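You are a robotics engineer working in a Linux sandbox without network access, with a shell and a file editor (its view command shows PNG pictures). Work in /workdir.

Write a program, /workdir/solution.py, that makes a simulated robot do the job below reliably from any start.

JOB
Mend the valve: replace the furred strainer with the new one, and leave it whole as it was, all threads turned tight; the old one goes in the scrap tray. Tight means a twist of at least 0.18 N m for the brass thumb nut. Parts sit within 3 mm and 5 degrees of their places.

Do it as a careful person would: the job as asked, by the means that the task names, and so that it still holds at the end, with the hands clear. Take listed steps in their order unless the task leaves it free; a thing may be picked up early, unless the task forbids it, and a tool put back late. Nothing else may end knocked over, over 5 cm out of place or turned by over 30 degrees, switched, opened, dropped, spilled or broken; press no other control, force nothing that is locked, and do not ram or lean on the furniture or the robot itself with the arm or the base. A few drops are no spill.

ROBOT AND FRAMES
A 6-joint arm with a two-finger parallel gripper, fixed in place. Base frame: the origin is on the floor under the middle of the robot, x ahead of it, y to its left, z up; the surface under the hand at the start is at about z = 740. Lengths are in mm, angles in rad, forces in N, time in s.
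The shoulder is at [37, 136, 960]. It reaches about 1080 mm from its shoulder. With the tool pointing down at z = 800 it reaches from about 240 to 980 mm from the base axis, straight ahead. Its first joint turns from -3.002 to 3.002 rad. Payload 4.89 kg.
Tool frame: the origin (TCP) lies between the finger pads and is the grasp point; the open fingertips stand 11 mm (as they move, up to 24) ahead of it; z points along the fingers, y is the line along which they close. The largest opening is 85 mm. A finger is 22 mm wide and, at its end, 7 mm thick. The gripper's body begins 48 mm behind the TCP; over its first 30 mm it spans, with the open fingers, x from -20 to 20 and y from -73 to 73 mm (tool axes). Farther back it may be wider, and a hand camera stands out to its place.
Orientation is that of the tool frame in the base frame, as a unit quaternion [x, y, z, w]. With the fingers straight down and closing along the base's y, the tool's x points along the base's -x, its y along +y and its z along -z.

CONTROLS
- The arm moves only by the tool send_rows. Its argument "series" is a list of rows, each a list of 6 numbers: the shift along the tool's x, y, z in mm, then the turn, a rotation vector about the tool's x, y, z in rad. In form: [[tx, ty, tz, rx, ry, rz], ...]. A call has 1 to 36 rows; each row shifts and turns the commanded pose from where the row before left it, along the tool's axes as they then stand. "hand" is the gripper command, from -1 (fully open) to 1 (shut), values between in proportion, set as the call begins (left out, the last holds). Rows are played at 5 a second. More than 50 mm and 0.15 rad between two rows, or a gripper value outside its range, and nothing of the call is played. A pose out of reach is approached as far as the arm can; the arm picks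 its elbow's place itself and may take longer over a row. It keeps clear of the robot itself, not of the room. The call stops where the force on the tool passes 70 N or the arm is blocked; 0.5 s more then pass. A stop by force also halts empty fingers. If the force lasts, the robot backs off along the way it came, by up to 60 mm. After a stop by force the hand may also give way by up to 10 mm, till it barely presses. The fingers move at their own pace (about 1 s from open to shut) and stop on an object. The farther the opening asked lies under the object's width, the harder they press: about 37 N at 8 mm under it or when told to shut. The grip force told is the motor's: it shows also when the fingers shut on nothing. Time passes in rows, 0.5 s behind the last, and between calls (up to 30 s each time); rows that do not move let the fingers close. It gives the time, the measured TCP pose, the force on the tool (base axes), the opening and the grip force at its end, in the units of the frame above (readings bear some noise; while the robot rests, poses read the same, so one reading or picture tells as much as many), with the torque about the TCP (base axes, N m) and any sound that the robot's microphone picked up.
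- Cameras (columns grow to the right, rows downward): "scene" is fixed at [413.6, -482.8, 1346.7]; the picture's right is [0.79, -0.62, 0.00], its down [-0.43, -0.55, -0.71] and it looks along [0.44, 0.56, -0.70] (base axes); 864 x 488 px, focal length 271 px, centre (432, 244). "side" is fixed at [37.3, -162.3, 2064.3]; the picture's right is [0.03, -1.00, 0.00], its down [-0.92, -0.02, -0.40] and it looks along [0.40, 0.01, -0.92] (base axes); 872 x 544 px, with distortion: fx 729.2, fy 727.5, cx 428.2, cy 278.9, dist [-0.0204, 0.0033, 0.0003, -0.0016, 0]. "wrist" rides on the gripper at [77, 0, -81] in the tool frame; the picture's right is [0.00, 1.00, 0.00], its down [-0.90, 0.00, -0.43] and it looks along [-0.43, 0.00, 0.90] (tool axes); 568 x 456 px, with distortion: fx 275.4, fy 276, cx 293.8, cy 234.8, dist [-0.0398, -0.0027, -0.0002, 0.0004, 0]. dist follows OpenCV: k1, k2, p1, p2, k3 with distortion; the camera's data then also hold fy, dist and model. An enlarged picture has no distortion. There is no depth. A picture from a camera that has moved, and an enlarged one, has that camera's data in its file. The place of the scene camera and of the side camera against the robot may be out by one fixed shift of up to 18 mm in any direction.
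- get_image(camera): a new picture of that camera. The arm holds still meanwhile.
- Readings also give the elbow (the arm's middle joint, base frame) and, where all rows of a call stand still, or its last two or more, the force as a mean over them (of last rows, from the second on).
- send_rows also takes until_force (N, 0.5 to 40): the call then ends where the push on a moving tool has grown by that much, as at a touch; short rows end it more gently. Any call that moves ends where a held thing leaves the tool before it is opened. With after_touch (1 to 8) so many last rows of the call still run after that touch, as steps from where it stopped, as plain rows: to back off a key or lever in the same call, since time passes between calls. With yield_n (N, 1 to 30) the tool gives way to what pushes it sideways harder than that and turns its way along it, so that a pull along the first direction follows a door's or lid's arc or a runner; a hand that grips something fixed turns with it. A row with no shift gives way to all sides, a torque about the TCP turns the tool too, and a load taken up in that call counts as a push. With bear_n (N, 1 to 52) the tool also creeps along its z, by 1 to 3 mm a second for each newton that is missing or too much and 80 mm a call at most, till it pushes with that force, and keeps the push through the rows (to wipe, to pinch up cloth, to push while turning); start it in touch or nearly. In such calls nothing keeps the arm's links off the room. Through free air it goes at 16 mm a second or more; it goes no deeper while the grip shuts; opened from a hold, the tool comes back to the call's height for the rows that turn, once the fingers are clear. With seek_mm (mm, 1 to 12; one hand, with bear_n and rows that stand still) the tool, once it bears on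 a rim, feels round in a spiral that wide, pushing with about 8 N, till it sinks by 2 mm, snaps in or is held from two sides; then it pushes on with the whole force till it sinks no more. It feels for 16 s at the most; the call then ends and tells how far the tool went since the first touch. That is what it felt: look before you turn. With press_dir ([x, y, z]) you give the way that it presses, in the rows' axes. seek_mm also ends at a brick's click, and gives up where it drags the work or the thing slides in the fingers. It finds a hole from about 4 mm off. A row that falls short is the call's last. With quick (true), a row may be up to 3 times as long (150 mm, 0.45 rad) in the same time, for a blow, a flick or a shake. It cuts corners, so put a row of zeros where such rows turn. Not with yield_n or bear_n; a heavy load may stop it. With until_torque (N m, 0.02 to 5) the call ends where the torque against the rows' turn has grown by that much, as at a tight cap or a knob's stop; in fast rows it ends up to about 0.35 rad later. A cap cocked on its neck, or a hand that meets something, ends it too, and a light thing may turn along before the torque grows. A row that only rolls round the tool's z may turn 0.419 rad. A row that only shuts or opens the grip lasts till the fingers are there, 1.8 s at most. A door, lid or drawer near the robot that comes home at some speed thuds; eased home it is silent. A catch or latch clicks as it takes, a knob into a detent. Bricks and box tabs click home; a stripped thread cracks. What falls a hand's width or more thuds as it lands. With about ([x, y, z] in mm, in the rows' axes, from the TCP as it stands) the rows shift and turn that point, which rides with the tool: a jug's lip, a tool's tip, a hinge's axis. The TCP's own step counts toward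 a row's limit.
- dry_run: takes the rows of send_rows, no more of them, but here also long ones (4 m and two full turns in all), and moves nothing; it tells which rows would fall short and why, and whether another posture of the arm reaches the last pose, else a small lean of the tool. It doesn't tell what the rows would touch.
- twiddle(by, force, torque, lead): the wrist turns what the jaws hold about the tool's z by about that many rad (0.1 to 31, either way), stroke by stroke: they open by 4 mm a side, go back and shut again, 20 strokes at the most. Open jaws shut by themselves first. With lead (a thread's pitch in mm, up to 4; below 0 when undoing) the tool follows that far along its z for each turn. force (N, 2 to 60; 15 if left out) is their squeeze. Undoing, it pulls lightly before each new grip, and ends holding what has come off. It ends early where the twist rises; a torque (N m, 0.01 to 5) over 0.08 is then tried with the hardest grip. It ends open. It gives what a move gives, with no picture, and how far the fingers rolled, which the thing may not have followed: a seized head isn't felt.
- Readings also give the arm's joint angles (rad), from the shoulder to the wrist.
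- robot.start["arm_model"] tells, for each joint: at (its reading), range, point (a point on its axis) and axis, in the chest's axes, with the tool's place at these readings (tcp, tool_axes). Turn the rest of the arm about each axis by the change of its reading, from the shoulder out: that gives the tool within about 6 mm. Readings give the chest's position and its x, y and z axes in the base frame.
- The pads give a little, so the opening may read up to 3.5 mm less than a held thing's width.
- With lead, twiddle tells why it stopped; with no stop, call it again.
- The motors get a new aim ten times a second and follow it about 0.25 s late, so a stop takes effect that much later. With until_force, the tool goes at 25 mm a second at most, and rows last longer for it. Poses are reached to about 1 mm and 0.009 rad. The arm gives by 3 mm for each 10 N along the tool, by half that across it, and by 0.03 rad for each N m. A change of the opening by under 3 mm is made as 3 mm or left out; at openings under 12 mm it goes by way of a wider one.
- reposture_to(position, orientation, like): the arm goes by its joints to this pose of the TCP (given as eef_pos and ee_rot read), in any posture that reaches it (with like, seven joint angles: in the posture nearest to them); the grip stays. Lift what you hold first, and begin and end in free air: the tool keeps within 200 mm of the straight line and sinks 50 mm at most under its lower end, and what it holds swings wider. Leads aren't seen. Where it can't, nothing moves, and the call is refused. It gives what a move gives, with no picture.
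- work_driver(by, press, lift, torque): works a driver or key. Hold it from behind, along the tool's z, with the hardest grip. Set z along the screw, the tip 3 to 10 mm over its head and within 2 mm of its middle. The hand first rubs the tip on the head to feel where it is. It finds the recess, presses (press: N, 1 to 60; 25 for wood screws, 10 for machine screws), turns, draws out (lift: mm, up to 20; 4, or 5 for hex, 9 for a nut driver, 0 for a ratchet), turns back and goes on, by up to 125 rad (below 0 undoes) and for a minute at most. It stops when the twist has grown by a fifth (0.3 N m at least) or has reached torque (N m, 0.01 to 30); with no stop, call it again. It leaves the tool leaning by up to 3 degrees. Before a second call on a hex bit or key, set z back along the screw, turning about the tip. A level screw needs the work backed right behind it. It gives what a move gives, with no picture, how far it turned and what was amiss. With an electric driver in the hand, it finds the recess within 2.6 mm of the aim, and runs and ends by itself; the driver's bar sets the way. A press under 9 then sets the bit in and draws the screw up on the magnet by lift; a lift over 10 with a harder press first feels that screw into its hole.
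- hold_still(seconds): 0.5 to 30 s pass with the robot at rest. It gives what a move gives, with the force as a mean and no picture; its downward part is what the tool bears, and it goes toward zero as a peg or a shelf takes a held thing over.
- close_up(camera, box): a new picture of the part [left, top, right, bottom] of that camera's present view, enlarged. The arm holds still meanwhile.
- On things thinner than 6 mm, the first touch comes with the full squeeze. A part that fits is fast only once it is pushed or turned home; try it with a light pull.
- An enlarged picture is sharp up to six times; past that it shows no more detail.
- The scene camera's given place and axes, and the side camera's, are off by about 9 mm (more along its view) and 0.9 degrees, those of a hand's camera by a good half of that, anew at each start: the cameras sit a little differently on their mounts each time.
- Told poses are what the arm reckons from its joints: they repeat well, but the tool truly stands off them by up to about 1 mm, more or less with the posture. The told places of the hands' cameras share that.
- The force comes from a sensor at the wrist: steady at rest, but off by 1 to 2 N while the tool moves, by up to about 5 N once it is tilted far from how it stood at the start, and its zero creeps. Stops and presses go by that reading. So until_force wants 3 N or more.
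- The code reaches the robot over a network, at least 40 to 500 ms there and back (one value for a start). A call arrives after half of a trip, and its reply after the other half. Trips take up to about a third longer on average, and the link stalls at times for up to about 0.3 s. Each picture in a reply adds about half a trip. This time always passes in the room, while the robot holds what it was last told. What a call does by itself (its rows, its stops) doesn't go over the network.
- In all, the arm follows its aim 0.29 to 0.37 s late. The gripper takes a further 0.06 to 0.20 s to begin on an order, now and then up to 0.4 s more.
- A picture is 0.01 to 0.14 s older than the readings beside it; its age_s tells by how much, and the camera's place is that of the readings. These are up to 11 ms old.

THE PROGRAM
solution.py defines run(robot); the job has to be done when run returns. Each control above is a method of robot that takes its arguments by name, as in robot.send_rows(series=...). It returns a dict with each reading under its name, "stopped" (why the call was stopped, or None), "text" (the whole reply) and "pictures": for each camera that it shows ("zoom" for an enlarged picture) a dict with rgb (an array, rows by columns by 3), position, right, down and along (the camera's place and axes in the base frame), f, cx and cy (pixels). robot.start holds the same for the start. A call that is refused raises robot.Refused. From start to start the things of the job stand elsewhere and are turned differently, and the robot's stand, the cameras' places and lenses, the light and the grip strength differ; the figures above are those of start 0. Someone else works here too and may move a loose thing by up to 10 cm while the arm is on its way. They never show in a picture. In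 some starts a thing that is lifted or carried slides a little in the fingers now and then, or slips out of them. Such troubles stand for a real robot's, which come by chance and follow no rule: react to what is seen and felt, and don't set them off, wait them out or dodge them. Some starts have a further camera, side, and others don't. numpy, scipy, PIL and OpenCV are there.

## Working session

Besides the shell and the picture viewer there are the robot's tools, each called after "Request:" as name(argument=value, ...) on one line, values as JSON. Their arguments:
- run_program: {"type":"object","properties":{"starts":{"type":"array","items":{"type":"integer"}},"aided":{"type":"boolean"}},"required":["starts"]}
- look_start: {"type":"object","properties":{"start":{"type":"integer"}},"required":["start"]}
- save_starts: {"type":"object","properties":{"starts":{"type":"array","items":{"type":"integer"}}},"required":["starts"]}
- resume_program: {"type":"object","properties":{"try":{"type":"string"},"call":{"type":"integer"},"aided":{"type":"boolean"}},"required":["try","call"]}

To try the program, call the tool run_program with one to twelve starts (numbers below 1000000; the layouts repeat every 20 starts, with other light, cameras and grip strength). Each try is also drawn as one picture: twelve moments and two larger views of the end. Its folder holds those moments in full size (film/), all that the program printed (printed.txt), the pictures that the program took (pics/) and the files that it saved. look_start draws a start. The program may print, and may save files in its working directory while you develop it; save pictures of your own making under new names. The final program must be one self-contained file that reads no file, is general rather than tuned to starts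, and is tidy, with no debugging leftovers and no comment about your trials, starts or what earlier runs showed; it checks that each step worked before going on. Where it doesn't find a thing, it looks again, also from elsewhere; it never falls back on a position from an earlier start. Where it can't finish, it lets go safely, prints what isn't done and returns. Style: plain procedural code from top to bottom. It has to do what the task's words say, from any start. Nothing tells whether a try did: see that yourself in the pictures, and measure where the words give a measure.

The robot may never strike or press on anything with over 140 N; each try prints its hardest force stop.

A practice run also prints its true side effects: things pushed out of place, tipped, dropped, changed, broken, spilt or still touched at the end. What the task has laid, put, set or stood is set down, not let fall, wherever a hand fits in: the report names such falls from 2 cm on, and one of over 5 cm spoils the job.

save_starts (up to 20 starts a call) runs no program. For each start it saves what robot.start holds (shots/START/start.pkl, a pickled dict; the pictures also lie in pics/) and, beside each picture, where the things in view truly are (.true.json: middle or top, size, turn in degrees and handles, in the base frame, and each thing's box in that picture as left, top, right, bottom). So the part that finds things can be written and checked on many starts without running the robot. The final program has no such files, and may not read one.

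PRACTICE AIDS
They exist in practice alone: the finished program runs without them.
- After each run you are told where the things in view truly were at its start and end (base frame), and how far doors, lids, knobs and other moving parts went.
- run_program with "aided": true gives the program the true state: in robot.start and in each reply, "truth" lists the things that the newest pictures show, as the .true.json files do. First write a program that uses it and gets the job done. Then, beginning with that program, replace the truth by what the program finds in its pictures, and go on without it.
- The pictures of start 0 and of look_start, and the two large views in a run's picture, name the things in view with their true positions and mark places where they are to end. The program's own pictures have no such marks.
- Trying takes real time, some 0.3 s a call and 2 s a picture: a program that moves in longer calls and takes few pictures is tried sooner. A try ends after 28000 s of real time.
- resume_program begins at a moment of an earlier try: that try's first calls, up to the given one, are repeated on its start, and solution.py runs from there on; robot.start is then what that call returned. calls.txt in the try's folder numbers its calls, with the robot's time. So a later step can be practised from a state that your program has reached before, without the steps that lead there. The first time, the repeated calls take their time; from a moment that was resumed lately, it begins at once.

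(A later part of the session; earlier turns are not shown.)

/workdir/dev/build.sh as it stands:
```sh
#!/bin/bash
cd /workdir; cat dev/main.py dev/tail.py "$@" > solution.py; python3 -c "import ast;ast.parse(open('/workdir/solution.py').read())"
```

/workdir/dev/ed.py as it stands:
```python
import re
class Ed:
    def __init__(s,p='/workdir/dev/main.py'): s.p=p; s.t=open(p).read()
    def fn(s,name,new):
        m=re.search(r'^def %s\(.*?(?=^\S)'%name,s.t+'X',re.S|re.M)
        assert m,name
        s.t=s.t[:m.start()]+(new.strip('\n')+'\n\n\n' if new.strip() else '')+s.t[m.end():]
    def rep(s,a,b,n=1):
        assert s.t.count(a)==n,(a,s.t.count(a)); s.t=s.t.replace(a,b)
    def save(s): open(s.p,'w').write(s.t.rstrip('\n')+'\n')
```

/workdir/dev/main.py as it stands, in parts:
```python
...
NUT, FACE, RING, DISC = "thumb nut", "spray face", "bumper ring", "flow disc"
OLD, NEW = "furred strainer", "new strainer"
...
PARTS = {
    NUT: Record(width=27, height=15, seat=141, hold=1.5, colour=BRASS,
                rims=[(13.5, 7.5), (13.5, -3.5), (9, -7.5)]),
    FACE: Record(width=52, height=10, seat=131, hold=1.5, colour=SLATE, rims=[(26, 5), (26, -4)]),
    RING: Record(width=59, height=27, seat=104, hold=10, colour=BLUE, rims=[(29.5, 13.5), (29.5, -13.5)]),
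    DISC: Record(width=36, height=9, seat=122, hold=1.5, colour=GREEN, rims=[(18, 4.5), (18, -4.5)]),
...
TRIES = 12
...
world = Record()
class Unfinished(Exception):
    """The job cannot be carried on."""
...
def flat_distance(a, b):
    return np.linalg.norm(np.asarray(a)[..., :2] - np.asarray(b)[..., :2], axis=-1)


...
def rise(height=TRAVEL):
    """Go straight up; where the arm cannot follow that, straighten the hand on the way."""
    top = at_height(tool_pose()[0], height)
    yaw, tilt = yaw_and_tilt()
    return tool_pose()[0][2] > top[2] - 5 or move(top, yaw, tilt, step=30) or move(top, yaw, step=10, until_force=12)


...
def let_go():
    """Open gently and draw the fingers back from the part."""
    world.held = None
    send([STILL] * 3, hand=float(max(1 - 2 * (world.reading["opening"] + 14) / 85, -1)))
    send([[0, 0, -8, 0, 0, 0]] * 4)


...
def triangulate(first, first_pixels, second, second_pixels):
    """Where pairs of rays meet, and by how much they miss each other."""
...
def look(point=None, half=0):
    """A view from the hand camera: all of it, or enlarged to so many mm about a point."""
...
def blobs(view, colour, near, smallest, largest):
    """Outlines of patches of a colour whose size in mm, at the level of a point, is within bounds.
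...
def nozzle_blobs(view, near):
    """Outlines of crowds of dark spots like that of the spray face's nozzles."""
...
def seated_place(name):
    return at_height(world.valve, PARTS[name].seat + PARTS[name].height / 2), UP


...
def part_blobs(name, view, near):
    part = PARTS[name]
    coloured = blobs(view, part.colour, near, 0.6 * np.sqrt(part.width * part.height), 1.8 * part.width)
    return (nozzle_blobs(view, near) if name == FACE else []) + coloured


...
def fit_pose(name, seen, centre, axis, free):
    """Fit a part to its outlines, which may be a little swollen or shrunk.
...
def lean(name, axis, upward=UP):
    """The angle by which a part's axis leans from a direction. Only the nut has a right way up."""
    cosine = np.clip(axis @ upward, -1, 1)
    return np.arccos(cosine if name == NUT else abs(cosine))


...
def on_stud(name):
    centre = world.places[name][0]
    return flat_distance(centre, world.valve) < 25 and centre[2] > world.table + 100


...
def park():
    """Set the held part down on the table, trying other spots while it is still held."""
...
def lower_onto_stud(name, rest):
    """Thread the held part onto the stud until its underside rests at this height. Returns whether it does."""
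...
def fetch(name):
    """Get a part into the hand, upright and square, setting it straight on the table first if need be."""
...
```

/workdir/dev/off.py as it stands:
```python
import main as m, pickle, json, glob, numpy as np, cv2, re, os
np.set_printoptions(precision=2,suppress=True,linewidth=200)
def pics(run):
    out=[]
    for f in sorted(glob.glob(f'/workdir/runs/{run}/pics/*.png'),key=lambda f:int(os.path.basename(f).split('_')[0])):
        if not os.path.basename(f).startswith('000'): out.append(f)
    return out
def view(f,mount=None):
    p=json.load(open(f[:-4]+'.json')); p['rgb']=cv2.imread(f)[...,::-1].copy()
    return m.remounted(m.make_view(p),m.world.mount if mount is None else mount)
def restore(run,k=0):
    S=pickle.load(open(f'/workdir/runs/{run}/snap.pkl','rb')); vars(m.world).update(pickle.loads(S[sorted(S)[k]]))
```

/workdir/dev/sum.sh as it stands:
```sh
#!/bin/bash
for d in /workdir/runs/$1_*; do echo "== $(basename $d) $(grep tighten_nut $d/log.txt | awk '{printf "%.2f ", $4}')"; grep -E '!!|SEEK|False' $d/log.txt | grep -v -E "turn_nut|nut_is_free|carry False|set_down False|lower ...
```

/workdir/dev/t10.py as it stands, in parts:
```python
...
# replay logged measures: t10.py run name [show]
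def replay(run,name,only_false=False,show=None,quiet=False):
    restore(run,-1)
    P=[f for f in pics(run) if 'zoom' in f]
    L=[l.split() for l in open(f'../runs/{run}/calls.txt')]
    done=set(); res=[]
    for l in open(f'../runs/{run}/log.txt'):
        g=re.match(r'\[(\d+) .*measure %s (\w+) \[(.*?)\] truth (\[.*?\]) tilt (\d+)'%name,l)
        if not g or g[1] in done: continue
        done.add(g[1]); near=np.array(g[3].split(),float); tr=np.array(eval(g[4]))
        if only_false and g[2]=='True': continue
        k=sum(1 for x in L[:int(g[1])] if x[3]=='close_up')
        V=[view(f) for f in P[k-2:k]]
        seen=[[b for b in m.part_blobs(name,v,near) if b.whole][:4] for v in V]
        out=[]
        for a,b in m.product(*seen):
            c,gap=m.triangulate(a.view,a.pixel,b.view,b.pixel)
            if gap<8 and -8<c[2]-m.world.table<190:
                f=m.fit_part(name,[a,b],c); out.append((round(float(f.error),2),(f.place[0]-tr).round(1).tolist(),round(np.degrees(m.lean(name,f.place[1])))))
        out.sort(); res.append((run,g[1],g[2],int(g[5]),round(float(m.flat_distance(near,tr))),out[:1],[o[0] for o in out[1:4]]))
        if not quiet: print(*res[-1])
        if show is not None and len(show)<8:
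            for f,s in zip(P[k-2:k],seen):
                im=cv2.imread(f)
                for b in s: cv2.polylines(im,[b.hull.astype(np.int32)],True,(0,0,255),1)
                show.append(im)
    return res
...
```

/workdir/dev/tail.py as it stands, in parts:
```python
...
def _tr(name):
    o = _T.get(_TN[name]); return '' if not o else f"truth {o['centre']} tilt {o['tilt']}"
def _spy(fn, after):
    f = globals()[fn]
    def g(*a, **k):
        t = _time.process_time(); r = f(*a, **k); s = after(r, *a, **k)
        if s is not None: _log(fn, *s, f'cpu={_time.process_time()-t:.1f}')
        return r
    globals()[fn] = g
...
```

View /workdir/v/a.jpg

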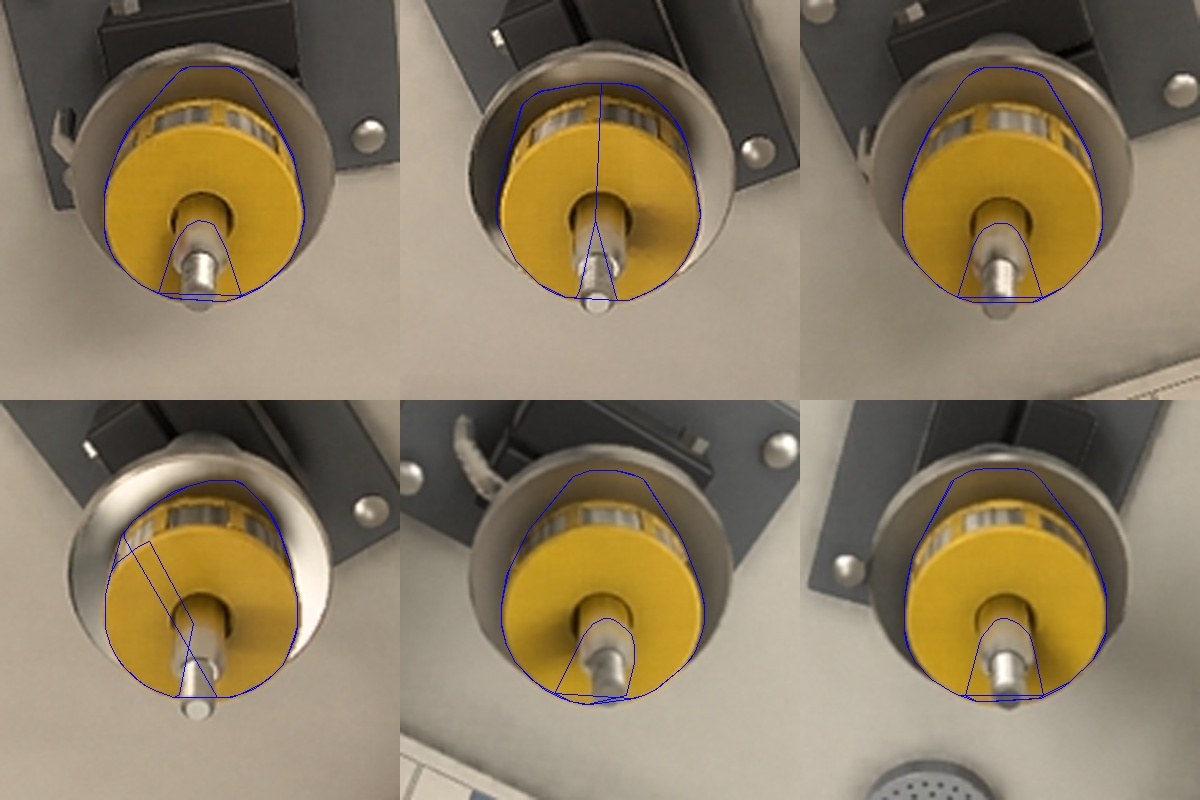

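```bash
cd /workdir/dev && cat > t14.py <<'EOF'
import t10, sys, glob, os, numpy as np
from off import m
from multiprocessing import Pool
def job(a):
    run,s=a
    m.PARTS[m.NEW].colour=(36,60,s,1.0,0.15,3.0)
    src=open(f'../runs/{run}/log.txt').read()
    return t10.replay(run,'new strainer',quiet=True,limit=4)
runs=[os.path.basename(d) for p in ('038','035','029') for d in sorted(glob.glob(f'../runs/{p}_*'))]
for s in (0.4,0.55,0.62,0.7):
    with Pool(8) as p: R=sum(p.map(job,[(r,s) for r in runs]),[])
    for tag,sel in (('valve',[r for r in R if r[7]>800 and r[4]<30]),('table',[r for r in R if r[7]<800 and r[4]<60])):
        E=np.array([[r[5][0][0],*r[5][0][1]] if r[5] else [9,9,9,9] for r in sel])
        print(s,tag,len(E),'err',np.percentile(E[:,0],[50,90,100]),'xy',np.percentile(np.hypot(E[:,1],E[:,2]),[50,90,100]),'z',np.percentile(E[:,3],[0,10,50,90,100]))
EOF
sed -i 's/def replay(run,name,only_false=False,show=None,quiet=False):/def replay(run,name,only_false=False,show=None,quiet=False,limit=99):/; s/        if not g or g\[1\] in done: continue/        if not g or g[1] in done or len(done)>=limit: continue/; s/\[o\[0\] for o in out\[1:4\]\]))/[o[0] for o in out[1:4]],tr[2]))/' t10.py; nproc; OMP_NUM_THREADS=1 OPENBLAS_NUM_THREADS=1 timeout 560 python3 t14.py
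```

```text
2
0.4 valve 24 err [1.9  3.18 3.79] xy [0.88 1.4  1.98] z [-10.4   -7.34  -5.5   -4.3   -3.8 ]
0.4 table 74 err [0.24 0.34 0.65] xy [0.89 1.74 3.02] z [-2.8  -1.94 -0.9  -0.33  0.4 ]
0.55 valve 24 err [0.44 0.69 1.16] xy [0.81 1.31 2.26] z [-5.1  -4.37 -3.2  -2.46 -2.3 ]
0.55 table 74 err [0.62 0.93 1.54] xy [0.85 1.65 3.02] z [-2.2  -1.07 -0.05  0.8   3.3 ]
0.62 valve 24 err [0.51 0.91 1.09] xy [0.88 1.38 2.44] z [-4.2  -3.6  -2.7  -1.16 -0.5 ]
0.62 table 74 err [1.89 2.59 2.73] xy [0.92 1.82 3.24] z [-2.4   0.03  2.5   4.64  5.3 ]
0.7 valve 24 err [3.34 4.09 9.  ] xy [ 0.98  2.48 12.73] z [-0.3   1.82  3.    3.87  9.  ]
0.7 table 74 err [3.34 3.82 9.  ] xy [ 0.95  1.9  12.73] z [-18.     2.43   4.     5.     9.  ]
```

```bash
cd /workdir/dev && cat > t15.py <<'EOF'
from off import *
import re
cases=[]
for d in sorted(glob.glob('../runs/038_*')):
    run=os.path.basename(d); restore(run,-1)
    P=[f for f in pics(run) if 'zoom' in f]; L=[l.split() for l in open(f'{d}/calls.txt')]
    n=0
    for l in open(f'{d}/log.txt'):
        g=re.match(r'\[(\d+) .*measure new strainer (\w+) \[(.*?)\] truth (\[.*?\]) tilt (\d+)',l)
        if g and float(g[3].split()[2])>840 and n<2:
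            n+=1; k=sum(1 for x in L[:int(g[1])] if x[3]=='close_up')
            cases.append((dict(vars(m.world)),[view(f) for f in P[k-2:k]]))
for s,v in ((0.4,0.5),(0.4,0.6),(0.4,0.7),(0.5,0.5),(0.5,0.6),(0.55,0.5),(0.58,0.15),(0.58,0.5),(0.58,0.6),(0.5,0.7)):
    m.PARTS[m.NEW].colour=(36,60,s,1.0,v,3.0); E=[]
    for w,V in cases:
        vars(m.world).update(w); near=m.seated_place(m.NEW)[0]
        seen=[[b for b in m.part_blobs(m.NEW,x,near) if b.whole][:4] for x in V]; out=[(9,9,9,9,9)]
        for a,b in m.product(*seen):
            c,gap=m.triangulate(a.view,a.pixel,b.view,b.pixel)
            if gap<8:
                f=m.fit_pose(m.NEW,[a,b],c,m.UP,3); out.append((f.error,*(f.place[0]-near),0))
        E.append(min(out))
    E=np.array(E); print(s,v,len(E),'err',np.percentile(E[:,0],[50,90,100]),'xy',np.percentile(np.hypot(E[:,1],E[:,2]),[50,90,100]),'z',np.percentile(E[:,3],[0,10,50,90,100]))
EOF
python3 t15.py
```

```text
0.4 0.5 24 err [0.33 1.08 1.11] xy [0.44 0.8  0.94] z [-2.1  -1.8  -1.19 -0.8  -0.29]
0.4 0.6 24 err [0.39 0.45 0.51] xy [0.4  0.61 0.75] z [-1.11 -0.85 -0.59 -0.17  0.33]
0.4 0.7 24 err [0.57 0.84 1.55] xy [0.38 0.75 0.86] z [-0.39 -0.08  0.37  0.79  2.53]
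0.5 0.5 24 err [0.32 0.64 0.8 ] xy [0.4  0.71 0.79] z [-2.2  -1.83 -1.45 -1.07 -0.21]
0.5 0.6 24 err [0.39 0.54 0.61] xy [0.4  0.64 0.79] z [-1.68 -1.05 -0.79 -0.36  0.17]
0.55 0.5 24 err [0.36 0.45 0.64] xy [0.45 0.66 0.81] z [-2.38 -1.77 -1.44 -1.16 -0.9 ]
0.58 0.15 24 err [0.45 0.59 0.62] xy [0.5  0.62 0.79] z [-4.09 -3.48 -2.55 -2.03 -1.86]
0.58 0.5 24 err [0.4  0.5  0.66] xy [0.42 0.67 0.83] z [-2.2  -1.75 -1.37 -1.08 -0.46]
0.58 0.6 24 err [0.47 0.69 1.  ] xy [0.4  0.58 0.82] z [-1.47 -1.07 -0.79 -0.16  0.32]
0.5 0.7 24 err [0.62 0.93 1.68] xy [0.39 0.73 0.84] z [-0.6  -0.37  0.26  0.8   2.27]
```

```bash
cd /workdir/dev && python3 - <<'EOF'
from ed import Ed
e=Ed()
e.rep('''BROWN = (16''','''BRIGHT_YELLOW = (36, 60, 0.47, 1.0, 0.57, 3.0)
BROWN = (16''')
e.fn('part_blobs','''
def part_blobs(name, view, near):
    """Outlines that may be a part. On the valve, the new strainer's dim image in the steel flange is left out."""
    part = PARTS[name]
    colour = BRIGHT_YELLOW if name == NEW and near[2] > world.table + 100 else part.colour
    coloured = blobs(view, colour, near, 0.6 * np.sqrt(part.width * part.height), 1.8 * part.width)
    return (nozzle_blobs(view, near) if name == FACE else []) + coloured
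''')
e.rep('''def search(name):''','''def glance(name):
    """The part's middle as one look from here shows it, given its noted height and axis; None if it is not seen."""
    centre, axis = world.places[name]
    fits = [fit_pose(name, [blob], centre, axis, 2) for blob in part_blobs(name, look(centre, 55), centre)[:3]]
    best = min(fits, key=lambda fit: fit.error, default=None)
    return best.place[0] if best and best.error < 1.0 else None


def search(name):''')
e.rep('''        fits = [fit_pose(name, [blob], centre, axis, 2) for blob in part_blobs(name, look(centre, 55), centre)[:3]]
        best = min(fits, key=lambda fit: fit.error, default=None)
        if best is None or best.error > 1.0 or flat_distance(best.place[0], centre) > 4:
            return False
        world.places[name] = centre, axis = best.place
''','''        seen = glance(name)
        if seen is None or flat_distance(seen, centre) > 4:
            return False
        centre = seen
        world.places[name] = (centre, axis)
''')
e.fn('is_seated','''
def is_seated(name):
    centre, axis = world.places[name]
    return lean(name, axis) < 0.1 and np.linalg.norm(centre - seated_place(name)[0]) < 3.5
''')
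e.fn('put_on','''
def put_on(name):
    """Bring a part onto its seat on the valve. The touch tells that it is down; if it looks off-centre, it is reset."""
    for _ in range(TRIES):
        fetch(name)
        if lower_onto_stud(name, PARTS[name].seat):
            world.places[name] = seated_place(name)
            let_go()
            rise()
            seen = glance(name)
            if seen is None or flat_distance(seen, world.valve) < CENTRED:
                return
        park()
    raise Unfinished(f"the {name} could not be seated")
''')
e.rep('''JAW_SLACK = 12
''','''CENTRED = 2.0                   # the largest offset from the valve's axis that a part is left with
JAW_SLACK = 12
''')
e.save()
EOF
cat >> tail.py <<'EOF'
_spy('glance', lambda r, n: ['ONVALVE', n, None if r is None else (r - world.valve)[:2], _tr(n), world.valve[:2]] if on_stud(n) else None)
EOF
./build.sh
```

```text
(no output)
```

Request:
run_program(starts=[292,293,294,295,296,297,298,299,300,301,302,303], aided=true)

```text
start 292: the program ran to its end; ended at 739 s after 400 calls; force stops 0; side effects: none; picture: runs/039_start292/film.png
truly, at the start (base frame, mm): new strainer middle [699.0, 250.0, 749.0], turned -18.0 degrees; blue bumper ring middle [609.0, 60.0, 858.0], turned -90.0 degrees; spray face middle [609.0, 60.0, 876.0], turned -90.0 degrees; brass thumb nut middle [609.0, 60.0, 889.0], turned -90.0 degrees; scrap tray top [499.0, -135.0, 744.0], turned -120.0 degrees
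truly, at the end (base frame, mm): new strainer middle [610.0, 60.0, 853.0], turned -19.0 degrees; blue bumper ring middle [609.0, 61.0, 858.0], turned -87.0 degrees; spray face middle [609.0, 60.0, 876.0], turned -102.0 degrees; brass thumb nut middle [609.0, 60.0, 889.0], turned -39.0 degrees; furred strainer middle [501.0, -135.0, 753.0], turned -67.0 degrees; scrap tray top [499.0, -135.0, 744.0], turned -120.0 degrees; leaflet middle [885.0, 147.0, 873.0], turned -101.0 degrees; scrap tray middle [499.0, -135.0, 752.0], turned -120.0 degrees
The valve is mended and its nut is tight; the furred strainer is in the scrap tray.

start 293: the program ran to its end; ended at 786 s after 401 calls; force stops 0; side effects: none; picture: runs/039_start293/film.png
truly, at the start (base frame, mm): new strainer middle [510.0, -156.0, 749.0], turned -54.0 degrees; blue bumper ring middle [559.0, -40.0, 858.0], turned -90.0 degrees; spray face middle [559.0, -40.0, 876.0], turned -90.0 degrees; brass thumb nut middle [559.0, -40.0, 889.0], turned -90.0 degrees; scrap tray top [579.0, -269.0, 744.0], turned -95.0 degrees
truly, at the end (base frame, mm): new strainer middle [559.0, -40.0, 853.0], turned -54.0 degrees; blue bumper ring middle [559.0, -40.0, 858.0], turned -107.0 degrees; spray face middle [559.0, -40.0, 876.0], turned -78.0 degrees; brass thumb nut middle [559.0, -40.0, 889.0], turned -34.0 degrees; furred strainer middle [581.0, -271.0, 753.0], turned -109.0 degrees; scrap tray top [579.0, -269.0, 744.0], turned -95.0 degrees; leaflet middle [793.0, -32.0, 873.0], turned -88.0 degrees; scrap tray middle [579.0, -269.0, 752.0], turned -95.0 degrees
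The valve is mended and its nut is tight; the furred strainer is in the scrap tray.

start 294: the program ran to its end; ended at 664 s after 287 calls; force stops 0; side effects: none; picture: runs/039_start294/film.png
truly, at the start (base frame, mm): new strainer middle [697.0, 123.0, 749.0], turned -34.0 degrees; blue bumper ring middle [659.0, 10.0, 858.0], turned -90.0 degrees; spray face middle [659.0, 10.0, 876.0], turned -90.0 degrees; brass thumb nut middle [659.0, 10.0, 889.0], turned -90.0 degrees; scrap tray top [733.0, -158.0, 744.0], turned -68.0 degrees
truly, at the end (base frame, mm): new strainer middle [658.0, 10.0, 853.0], turned -19.0 degrees; flow disc middle [659.0, 10.0, 866.0], turned -93.0 degrees; blue bumper ring middle [555.0, 290.0, 754.0], turned -62.0 degrees; spray face middle [508.0, 14.0, 745.0], turned -93.0 degrees; brass thumb nut middle [581.0, 168.0, 747.0], turned 23.0 degrees; furred strainer middle [734.0, -159.0, 753.0], turned -101.0 degrees; scrap tray top [733.0, -158.0, 744.0], turned -68.0 degrees
Stopped: the bumper ring could not be set down. Not done: put on the bumper ring, put on the spray face, tighten the thumb nut.

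start 295: the program ran to its end; ended at 667 s after 380 calls; force stops 0; side effects: none; picture: runs/039_start295/film.png
truly, at the start (base frame, mm): new strainer middle [394.0, 36.0, 749.0], turned 45.0 degrees; blue bumper ring middle [509.0, 60.0, 858.0], turned -90.0 degrees; spray face middle [509.0, 60.0, 876.0], turned -90.0 degrees; brass thumb nut middle [509.0, 60.0, 889.0], turned -90.0 degrees; scrap tray top [522.0, -124.0, 744.0], turned -92.0 degrees; scrap tray middle [522.0, -124.0, 752.0], turned -92.0 degrees; leaflet middle [764.0, 132.0, 873.0], turned -104.0 degrees
truly, at the end (base frame, mm): new strainer middle [509.0, 60.0, 853.0], turned 46.0 degrees; blue bumper ring middle [509.0, 60.0, 858.0], turned -76.0 degrees; spray face middle [508.0, 60.0, 876.0], turned -112.0 degrees; brass thumb nut middle [509.0, 60.0, 889.0], turned -33.0 degrees; furred strainer middle [524.0, -127.0, 753.0], turned -108.0 degrees; scrap tray top [522.0, -124.0, 744.0], turned -92.0 degrees; leaflet middle [764.0, 132.0, 873.0], turned -104.0 degrees; scrap tray middle [522.0, -124.0, 752.0], turned -92.0 degrees
The valve is mended and its nut is tight; the furred strainer is in the scrap tray.

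start 296: the program ran to its end; ended at 723 s after 381 calls; force stops 0; side effects: none; picture: runs/039_start296/film.png
truly, at the start (base frame, mm): new strainer middle [559.0, 55.0, 749.0], turned -116.0 degrees; blue bumper ring middle [659.0, 10.0, 858.0], turned -90.0 degrees; spray face middle [659.0, 10.0, 876.0], turned -90.0 degrees; brass thumb nut middle [659.0, 10.0, 889.0], turned -90.0 degrees; scrap tray top [625.0, -224.0, 744.0], turned -92.0 degrees
truly, at the end (base frame, mm): new strainer middle [659.0, 11.0, 853.0], turned -116.0 degrees; blue bumper ring middle [660.0, 11.0, 858.0], turned -82.0 degrees; spray face middle [658.0, 10.0, 876.0], turned -98.0 degrees; brass thumb nut middle [659.0, 10.0, 889.0], turned -43.0 degrees; furred strainer middle [624.0, -225.0, 753.0], turned -110.0 degrees; scrap tray top [625.0, -224.0, 744.0], turned -92.0 degrees; scrap tray middle [625.0, -224.0, 752.0], turned -92.0 degrees; leaflet middle [964.0, 123.0, 873.0], turned -71.0 degrees
The valve is mended and its nut is tight; the furred strainer is in the scrap tray.

start 297: the program ran to its end; ended at 777 s after 393 calls; force stops 0; side effects: none; picture: runs/039_start297/film.png
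truly, at the start (base frame, mm): new strainer middle [630.0, 137.0, 749.0], turned -46.0 degrees; blue bumper ring middle [659.0, 10.0, 858.0], turned -90.0 degrees; spray face middle [659.0, 10.0, 876.0], turned -90.0 degrees; brass thumb nut middle [659.0, 10.0, 889.0], turned -90.0 degrees; scrap tray top [542.0, -230.0, 744.0], turned -121.0 degrees; scrap tray middle [542.0, -230.0, 752.0], turned -121.0 degrees
truly, at the end (base frame, mm): new strainer middle [660.0, 10.0, 853.0], turned -45.0 degrees; blue bumper ring middle [661.0, 10.0, 858.0], turned -68.0 degrees; spray face middle [659.0, 11.0, 876.0], turned -95.0 degrees; brass thumb nut middle [659.0, 10.0, 889.0], turned -54.0 degrees; furred strainer middle [543.0, -231.0, 753.0], turned -69.0 degrees; scrap tray top [542.0, -230.0, 744.0], turned -121.0 degrees; leaflet middle [905.0, 68.0, 873.0], turned -82.0 degrees; scrap tray middle [542.0, -230.0, 752.0], turned -121.0 degrees
The valve is mended and its nut is tight; the furred strainer is in the scrap tray.

start 298: the program ran to its end; ended at 735 s after 395 calls; force stops 0; side effects: none; picture: runs/039_start298/film.png
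truly, at the start (base frame, mm): new strainer middle [507.0, 188.0, 749.0], turned 65.0 degrees; blue bumper ring middle [609.0, 60.0, 858.0], turned -90.0 degrees; spray face middle [609.0, 60.0, 876.0], turned -90.0 degrees; brass thumb nut middle [609.0, 60.0, 889.0], turned -90.0 degrees; scrap tray top [559.0, -128.0, 744.0], turned -80.0 degrees; scrap tray middle [559.0, -128.0, 752.0], turned -80.0 degrees; blue wash jet middle [604.0, -555.0, 757.0], turned -90.0 degrees; blue wash jet middle [654.0, -555.0, 757.0], turned -90.0 degrees
truly, at the end (base frame, mm): new strainer middle [610.0, 60.0, 853.0], turned 65.0 degrees; blue bumper ring middle [610.0, 60.0, 858.0], turned -111.0 degrees; spray face middle [609.0, 60.0, 876.0], turned -93.0 degrees; brass thumb nut middle [609.0, 60.0, 889.0], turned -34.0 degrees; furred strainer middle [561.0, -129.0, 753.0], turned -109.0 degrees; scrap tray top [559.0, -128.0, 744.0], turned -80.0 degrees; leaflet middle [828.0, 125.0, 873.0], turned -95.0 degrees; scrap tray middle [559.0, -128.0, 752.0], turned -80.0 degrees
The valve is mended and its nut is tight; the furred strainer is in the scrap tray.

start 299: the program ran to its end; ended at 663 s after 378 calls; force stops 0; side effects: none; picture: runs/039_start299/film.png
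truly, at the start (base frame, mm): new strainer middle [585.0, 193.0, 749.0], turned -164.0 degrees; blue bumper ring middle [559.0, 60.0, 858.0], turned -90.0 degrees; spray face middle [559.0, 60.0, 876.0], turned -90.0 degrees; brass thumb nut middle [559.0, 60.0, 889.0], turned -90.0 degrees; scrap tray top [461.0, -189.0, 744.0], turned -64.0 degrees
truly, at the end (base frame, mm): new strainer middle [560.0, 60.0, 853.0], turned -167.0 degrees; blue bumper ring middle [561.0, 60.0, 858.0], turned -110.0 degrees; spray face middle [559.0, 61.0, 876.0], turned -75.0 degrees; brass thumb nut middle [559.0, 60.0, 889.0], turned -74.0 degrees; furred strainer middle [462.0, -189.0, 753.0], turned -74.0 degrees; scrap tray top [461.0, -189.0, 744.0], turned -64.0 degrees; leaflet middle [749.0, 34.0, 873.0], turned -90.0 degrees; scrap tray middle [461.0, -189.0, 752.0], turned -64.0 degrees
The valve is mended and its nut is tight; the furred strainer is in the scrap tray.

start 300: the program ran to its end; ended at 728 s after 393 calls; force stops 0; side effects: none; picture: runs/039_start300/film.png
truly, at the start (base frame, mm): new strainer middle [416.0, 70.0, 749.0], turned 71.0 degrees; blue bumper ring middle [509.0, -90.0, 858.0], turned -90.0 degrees; spray face middle [509.0, -90.0, 876.0], turned -90.0 degrees; brass thumb nut middle [509.0, -90.0, 889.0], turned -90.0 degrees; scrap tray top [488.0, -362.0, 744.0], turned -65.0 degrees
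truly, at the end (base frame, mm): new strainer middle [509.0, -90.0, 853.0], turned 71.0 degrees; blue bumper ring middle [509.0, -91.0, 858.0], turned -98.0 degrees; spray face middle [509.0, -89.0, 876.0], turned -72.0 degrees; brass thumb nut middle [509.0, -90.0, 889.0], turned -33.0 degrees; furred strainer middle [488.0, -365.0, 753.0], turned -68.0 degrees; scrap tray top [488.0, -362.0, 744.0], turned -65.0 degrees; scrap tray middle [488.0, -362.0, 752.0], turned -65.0 degrees; leaflet middle [864.0, -134.0, 873.0], turned -110.0 degrees
The valve is mended and its nut is tight; the furred strainer is in the scrap tray.

start 301: the program ran to its end; ended at 792 s after 444 calls; force stops 0; side effects: none; picture: runs/039_start301/film.png
truly, at the start (base frame, mm): new strainer middle [456.0, 163.0, 749.0], turned -52.0 degrees; blue bumper ring middle [559.0, 110.0, 858.0], turned -90.0 degrees; spray face middle [559.0, 110.0, 876.0], turned -90.0 degrees; brass thumb nut middle [559.0, 110.0, 889.0], turned -90.0 degrees; scrap tray top [694.0, -104.0, 744.0], turned -125.0 degrees
truly, at the end (base frame, mm): new strainer middle [559.0, 109.0, 853.0], turned -70.0 degrees; blue bumper ring middle [559.0, 108.0, 858.0], turned 76.0 degrees; spray face middle [558.0, 110.0, 876.0], turned -78.0 degrees; brass thumb nut middle [559.0, 110.0, 889.0], turned -30.0 degrees; furred strainer middle [696.0, -104.0, 753.0], turned -106.0 degrees; scrap tray top [694.0, -104.0, 744.0], turned -125.0 degrees; scrap tray middle [694.0, -104.0, 752.0], turned -125.0 degrees
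The valve is mended and its nut is tight; the furred strainer is in the scrap tray.

start 302: the program ran to its end; ended at 804 s after 400 calls; force stops 0; side effects: none; picture: runs/039_start302/film.png
truly, at the start (base frame, mm): new strainer middle [854.0, 79.0, 749.0], turned -37.0 degrees; blue bumper ring middle [709.0, 60.0, 858.0], turned -90.0 degrees; spray face middle [709.0, 60.0, 876.0], turned -90.0 degrees; brass thumb nut middle [709.0, 60.0, 889.0], turned -90.0 degrees; scrap tray top [617.0, -201.0, 744.0], turned -74.0 degrees
truly, at the end (base frame, mm): new strainer middle [709.0, 60.0, 853.0], turned -37.0 degrees; blue bumper ring middle [708.0, 59.0, 858.0], turned -78.0 degrees; spray face middle [709.0, 60.0, 876.0], turned -101.0 degrees; brass thumb nut middle [709.0, 60.0, 889.0], turned -27.0 degrees; furred strainer middle [619.0, -204.0, 753.0], turned -67.0 degrees; scrap tray top [617.0, -201.0, 744.0], turned -74.0 degrees; leaflet middle [1024.0, 151.0, 873.0], turned -89.0 degrees; scrap tray middle [617.0, -201.0, 752.0], turned -74.0 degrees
The valve is mended and its nut is tight; the furred strainer is in the scrap tray.

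start 303: the program ran to its end; ended at 704 s after 395 calls; force stops 0; side effects: none; picture: runs/039_start303/film.png
truly, at the start (base frame, mm): new strainer middle [537.0, -734.0, 749.0], turned 3.0 degrees; blue bumper ring middle [560.0, -659.0, 858.0], turned -180.0 degrees; spray face middle [560.0, -659.0, 876.0], turned -180.0 degrees; brass thumb nut middle [560.0, -659.0, 889.0], turned -180.0 degrees; scrap tray top [258.0, -696.0, 744.0], turned 162.0 degrees; scrap tray middle [258.0, -696.0, 752.0], turned 162.0 degrees
truly, at the end (base frame, mm): new strainer middle [560.0, -660.0, 853.0], turned 2.0 degrees; blue bumper ring middle [559.0, -660.0, 858.0], turned 179.0 degrees; spray face middle [560.0, -659.0, 876.0], turned 172.0 degrees; brass thumb nut middle [560.0, -659.0, 889.0], turned -134.0 degrees; furred strainer middle [257.0, -699.0, 753.0], turned 169.0 degrees; scrap tray top [258.0, -696.0, 744.0], turned 162.0 degrees; leaflet middle [563.0, -875.0, 873.0], turned 180.0 degrees; scrap tray middle [258.0, -696.0, 752.0], turned 162.0 degrees
The valve is mended and its nut is tight; the furred strainer is in the scrap tray.
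```

```bash
cd /workdir && dev/sum.sh 039 | head -60; grep -h -B1 ONVALVE runs/039_*/log.txt | grep -v '^--' | paste - - | sed 's/.*hover [a-z ]*\[[^]]*\]/e/; s/truth.*ONVALVE//; s/cpu.*//; s/\.0\([],]\)/\1/g; s/tilt//' | sort -k3,4 | cut -c1-110
```

```text
== 039_start292 0.30 
== 039_start293 0.29 
== 039_start294 
[115 t=236]    !!  row 22: DROP None [578.4, 171.3, 779.9] [0.8, 0.1, 0.6] 17.7
[247 t=535]    SEEK None [659.8, 12.4, 878.6] ['the tool went since the first touch: [0.1, 1.8, 0]']
[248 t=553]    !! send_rows {'bear_n': 12, 'seek_mm': 4} stopped in row 10: it sank and bears again, or is held from two sides; the commanded pose is 
[248 t=553]    SEEK stopped in row 10: it sank and bears again, or is held from two sides; the commanded pose is now the measured one [657, 9.1, 878.4
[248 t=560] lower_onto_stud bumper ring False [657.    9.1 878.4] 6.3 truth [657, 9, 858] tilt 0 
== 039_start295 0.30 
== 039_start296 0.31 
== 039_start297 0.28 
[261 t=509] pick spray face False None 64.0 0.1 truth [557, -20, 745] tilt 0 
== 039_start298 0.29 
== 039_start299 0.31 
== 039_start300 0.29 
[259 t=470] pick spray face False None 64.4 0.1 truth [637, 85, 745] tilt 0 
== 039_start301 0.30 
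[144 t=240]    !!  row 8: DROP None [554.9, 19.6, 885.6] [-0.9, -0.3, -0.5] 48.9
[150 t=252] measure bumper ring False [554.9   19.6  750.04] truth [557, -214, 754] tilt 180 
      +1 more
[209 t=357] pick new strainer False None 52.4 0.1 truth [459, 83, 749] tilt 0 
== 039_start302 0.28 
[158 t=302]    !!  row 12: DROP thud [607.1, 63.2, 798] [0.4, 0.2, 0.1] 26.4
== 039_start303 0.29 
[264 t=463]    !!  row 3: DROP None [418.7, -679.9, 792.9] [0.6, -0.3, -0.2] 41.5
e 0.07  bumper ring [-0.04 -0.63] truth [509, -91, 858]  0 [508.8  -89.45] 
e 0.08  bumper ring [-0.44 -0.61] truth [559, -40, 858]  0 [558.77 -40.09] 
e 0.08  bumper ring [-0.57 -1.44] truth [559, 108, 858]  180 [558.7  109.84] 
e 0.08  bumper ring [-1.02 -1.03] truth [559, -660, 858]  0 [ 560.   -660.01] 
e 0.09  bumper ring [ 0.88 -0.56] truth [610, 60, 858]  0 [609.86  59.86] 
e 0.09  bumper ring [ 1.26 -0.08] truth [661, 10, 858]  0 [658.86  10.42] 
e 0.09  bumper ring [0.21 0.41] truth [509, 60, 858]  0 [508.58  59.84] 
e 0.09  bumper ring [1.07 1.06] truth [660, 11, 858]  0 [659.48  10.27] 
e 0.11  bumper ring [-0.99 -1.32] truth [708, 59, 858]  0 [708.71  59.73] 
e 0.13  bumper ring [-0.32  0.75] truth [609, 61, 858]  0 [609.35  60.81] 
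e 0.13  bumper ring [1.61 0.45] truth [561, 60, 858]  0 [559.49  60.09] 
e 0.11  flow disc [-0.49 -0.3 ] truth [609, 60, 866]  0 [609.35  60.81] 
e 0.12  flow disc [-0.46  0.84] truth [560, -658, 866]  0 [ 560.   -660.01] 
e 0.12  flow disc [-0.62 -0.07] truth [558, 110, 866]  0 [558.7  109.84] 
e 0.14  flow disc [-0.01  0.21] truth [559, 60, 866]  0 [559.49  60.09] 
e 0.15  flow disc [-0.29 -0.28] truth [509, -90, 866]  0 [508.8  -89.45] 
e 0.15  flow disc [0.16 0.61] truth [659, 11, 866]  0 [659.3   10.47] 
e 0.19  flow disc [ 0.79 -0.07] truth [660, 10, 866]  0 [659.48  10.27] 
e 0.2  flow disc [ 0.43 -0.02] truth [560, -40, 866]  0 [558.77 -40.09] 
e 0.22  flow disc [-0.46 -0.61] truth [709, 60, 866]  0 [708.71  59.73] 
e 0.26  flow disc [ 0.68 -0.42] truth [609, 60, 866]  0 [609.86  59.86] 
e 0.26  flow disc [ 0.98 -0.04] truth [660, 10, 866]  0 [658.86  10.42] 
e 0.29  flow disc [-0.36  0.43] truth [508, 61, 866]  0 [508.58  59.84] 
e 0.65  new strainer [-1.35 -0.28] truth [659, 10, 853]  0 [659.48  10.27] 
e 0.83  new strainer [-1.34 -0.31] truth [610, 60, 853]  0 [609.35  60.81] 
e 0.86  new strainer [-1.56  0.5 ] truth [559, -40, 853]  0 [558.77 -40.09] 
e 0.95  new strainer [-1.82  0.42] truth [709, 60, 853]  0 [708.71  59.73] 
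e 1.01  new strainer None truth [660, 10, 853]  0 [659.3   10.47] 
e 1.25  new strainer None truth [509, 60, 853]  0 [508.58  59.84] 
e 12.73  new strainer [-2.02 -0.45] truth [609, 60, 853]  0 [609.86  59.86] 
e 12.75  new strainer None truth [659, 10, 853]  0 [658.86  10.42] 
e 12.79  new strainer [-1.94 -0.18] truth [610, 60, 853]  0 [609.86  59.86] 
e 12.81  new strainer [-2.68 -0.24] truth [608, 60, 853]  0 [609.35  60.81] 
e 12.84  new strainer [-1.41 -0.1 ] truth [559, 110, 853]  0 [558.7  109.84] 
e 12.86  new strainer [-0.16  2.22] truth [559, -40, 853]  0 [558.77 -40.09] 
e 12.86  new strainer [-0.94  0.14] truth [559, 60, 853]  0 [559.49  60.09] 
e 12.89  new strainer [-1.71 -0.23] truth [509, -90, 853]  0 [508.8  -89.45] 
e 12.92  new strainer [-0.45  0.33] truth [560, -660, 853]  0 [ 560.   -660.01] 
e 7.61  new strainer [-2.18  0.07] truth [559, 110, 853]  0 [558.7  109.84] 
e 10.49  spray face [-0.22  0.36] truth [659, 11, 876]  0 [658.86  10.42] 
e 10.78  spray face [0.19 0.74] truth [559, 61, 876]  0 [559.49  60.09] 
e 11.69  spray face [-0.66 -0.19] truth [558, 110, 876]  0 [558.7  109.84] 
e 16.04  spray face [-0.18 -0.67] truth [709, 60, 876]  0 [708.71  59.73] 
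e 16.5  spray face [-0.36  0.16] truth [508, 60, 876]  0 [508.58  59.84] 
e 16.53  spray face [-0.61 -0.08] truth [658, 10, 876]  0 [659.48  10.27] 
e 16.73  spray face [ 0.09 -0.01] truth [609, 61, 876]  0 [609.86  59.86] 
e 17.31  spray face [ 0.5  -0.66] truth [609, 60, 876]  0 [609.35  60.81] 
e 17.41  spray face [-0.26  0.01] truth [559, -40, 876]  0 [558.77 -40.09] 
e 17.93  spray face [0.58 0.42] truth [509, -89, 876]  0 [508.8  -89.45] 
e 7.48  spray face [-0.29  0.09] truth [560, -659, 876]  0 [ 560.   -660.01] 
```

```bash
cd /workdir && tail -32 runs/039_start294/log.txt | cut -c1-230; sed -n '243,262p' runs/039_start294/calls.txt
```

```text
[243 t=522] pick bumper ring True [ 0.15 -0.   15.42] 57.3 32.6 truth [807.0, 74.0, 754.0] tilt 0 cpu=0.6
[245 t=529] carry True [659.4, 10.4, 926.8] 0.12 cpu=0.0
[246 t=535] feel_down 878.5 [1.3, -0.6, 0.5] cpu=0.0
[247 t=535]    SEEK None [659.8, 12.4, 878.6] ['the tool went since the first touch: [0.1, 1.8, 0.0]']
[248 t=553]    !! send_rows {'bear_n': 12, 'seek_mm': 4} stopped in row 10: it sank and bears again, or is held from two sides; the commanded pose is now the measured one None [657.0, 9.1, 878.4] [1.7, -0.6, 1.2] 56.7
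[248 t=553]    SEEK stopped in row 10: it sank and bears again, or is held from two sides; the commanded pose is now the measured one [657.0, 9.1, 878.4] ['the tool went since the first touch: [-2.6, -3.1, 0.0]', 'stopped in row 1
[248 t=560] lower_onto_stud bumper ring False [657.    9.1 878.4] 6.3 truth [657.0, 9.0, 858.0] tilt 0 cpu=0.0
[251 t=568] carry True [795.5, 74.6, 782.0] 0.0 cpu=0.0
[252 t=570] feel_down 778.1 [0.9, -0.6, 0.6] cpu=0.0
[252 t=570] set_down False [795.9  74.4 778.1] cpu=0.0
[255 t=580] carry True [543.4, -130.3, 780.9] 0.8 cpu=0.0
[256 t=582] feel_down 778.3 [0.9, -0.7, 0.4] cpu=0.0
[256 t=582] set_down False [ 544.  -130.4  778.3] cpu=0.0
[259 t=592] carry True [675.1, 254.8, 782.4] 0.0 cpu=0.0
[260 t=594] feel_down 778.2 [1.0, -0.8, 0.3] cpu=0.0
[260 t=594] set_down False [675.6 254.8 778.2] cpu=0.0
[264 t=607] carry True [589.7, -250.1, 781.9] 0.8 cpu=0.0
[265 t=609] feel_down 778.4 [1.1, -0.3, 0.2] cpu=0.0
[265 t=609] set_down False [ 589.8 -250.2  778.4] cpu=0.1
[269 t=622] carry True [783.2, 195.6, 783.6] 0.0 cpu=0.0
[270 t=624] feel_down 778.5 [1.2, -0.7, 0.4] cpu=0.0
[270 t=624] set_down False [783.6 195.5 778.5] cpu=0.0
[273 t=631] carry True [806.8, -33.9, 783.5] 0.0 cpu=0.0
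[274 t=633] feel_down 778.2 [0.8, -0.7, 0.2] cpu=0.0
[274 t=633] set_down False [807.1 -34.  778.2] cpu=0.0
[277 t=643] carry True [507.7, 111.2, 780.7] -0.0 cpu=0.0
[278 t=645] feel_down 778.4 [1.0, -0.8, 0.5] cpu=0.0
[278 t=645] set_down False [508.3 111.2 778.4] cpu=0.0
[281 t=651] carry True [554.8, 290.8, 782.8] 0.0 cpu=0.0
[282 t=653] feel_down 778.3 [1.0, -0.9, 0.4] cpu=0.0
[282 t=653] set_down False [555.2 290.5 778.3] cpu=0.0
[283 t=655] feel_down 778.3 [0.9, -0.3, 0.7] cpu=0.0
243 522.4 s send_rows
244 524.1 s send_rows
245 528.8 s send_rows
246 535.3 s send_rows
247 553.0 s send_rows
248 560.0 s send_rows
249 560.5 s dry_run
250 562.7 s send_rows
251 568.0 s send_rows
252 569.9 s send_rows
253 570.3 s dry_run
254 572.1 s send_rows
255 580.4 s send_rows
256 582.1 s send_rows
257 582.5 s dry_run
258 584.2 s send_rows
259 592.0 s send_rows
260 593.8 s send_rows
261 594.2 s dry_run
262 596.0 s send_rows
```

```bash
cd /workdir && python3 - <<'EOF'
import re,glob,numpy as np
A=[]
for f in sorted(glob.glob('runs/02[3-9]_*/log.txt')+glob.glob('runs/03*/log.txt')):
    L=open(f).read().split('\n'); name=None
    for i,l in enumerate(L):
        g=re.search(r' pick (.*?) True',l)
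        if g: name=g[1]
        if 'nut_is_free True' in l: name='thumb nut'
        if ' set_down ' in l and ' feel_down ' in L[i-1] and 'carry True' in L[i-2] and 'None' not in L[i-1]:
            z=eval(re.findall(r'\[(.*?)\]',L[i-2])[1])[2]; t=float(L[i-1].split()[3])
            A.append(t-z+14)
            if t-z+14>3: print(f[5:17],l.split()[0],name,'table',round(t-z+14,1),l.split()[3])
        g=re.search(r'lower_onto_stud (.*?) (True|False) \[.*?\] (-?[\d.]+) (.*)cpu',l)
        if g and float(g[3])>1.5 and '038' not in f: print(f[5:17],l.split()[0],g[1],'stud',g[3],g[2],g[4])
print(len(A),np.percentile(A,[0,1,10,50,90,99]))
EOF
```

```text
023_start103 [387 thumb nut stud 1.6 True truth [560.0, -660.0, 899.0] tilt 0 
026_start121 [354 spray face stud 1.7 True truth [560.0, 110.0, 876.0] tilt 0 
029_start139 [255 new strainer table 3.8 True
030_start138 [48 new strainer table 9.7 False
030_start138 [53 new strainer table 8.4 False
030_start138 [59 new strainer table 8.8 True
036_start253 [251 flow disc table 4.1 True
036_start257 [346 spray face table 4.0 True
039_start294 [248 bumper ring stud 6.3 False truth [657.0, 9.0, 858.0] tilt 0 
039_start294 [252 bumper ring table 10.1 False
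039_start294 [256 bumper ring table 11.4 False
039_start294 [260 bumper ring table 9.8 False
039_start294 [265 bumper ring table 10.5 False
039_start294 [270 bumper ring table 8.9 False
039_start294 [274 bumper ring table 8.7 False
039_start294 [278 bumper ring table 11.7 False
039_start294 [282 bumper ring table 9.5 False
444 [-5.6   -2.514 -1.     0.2    1.4    9.757]
```

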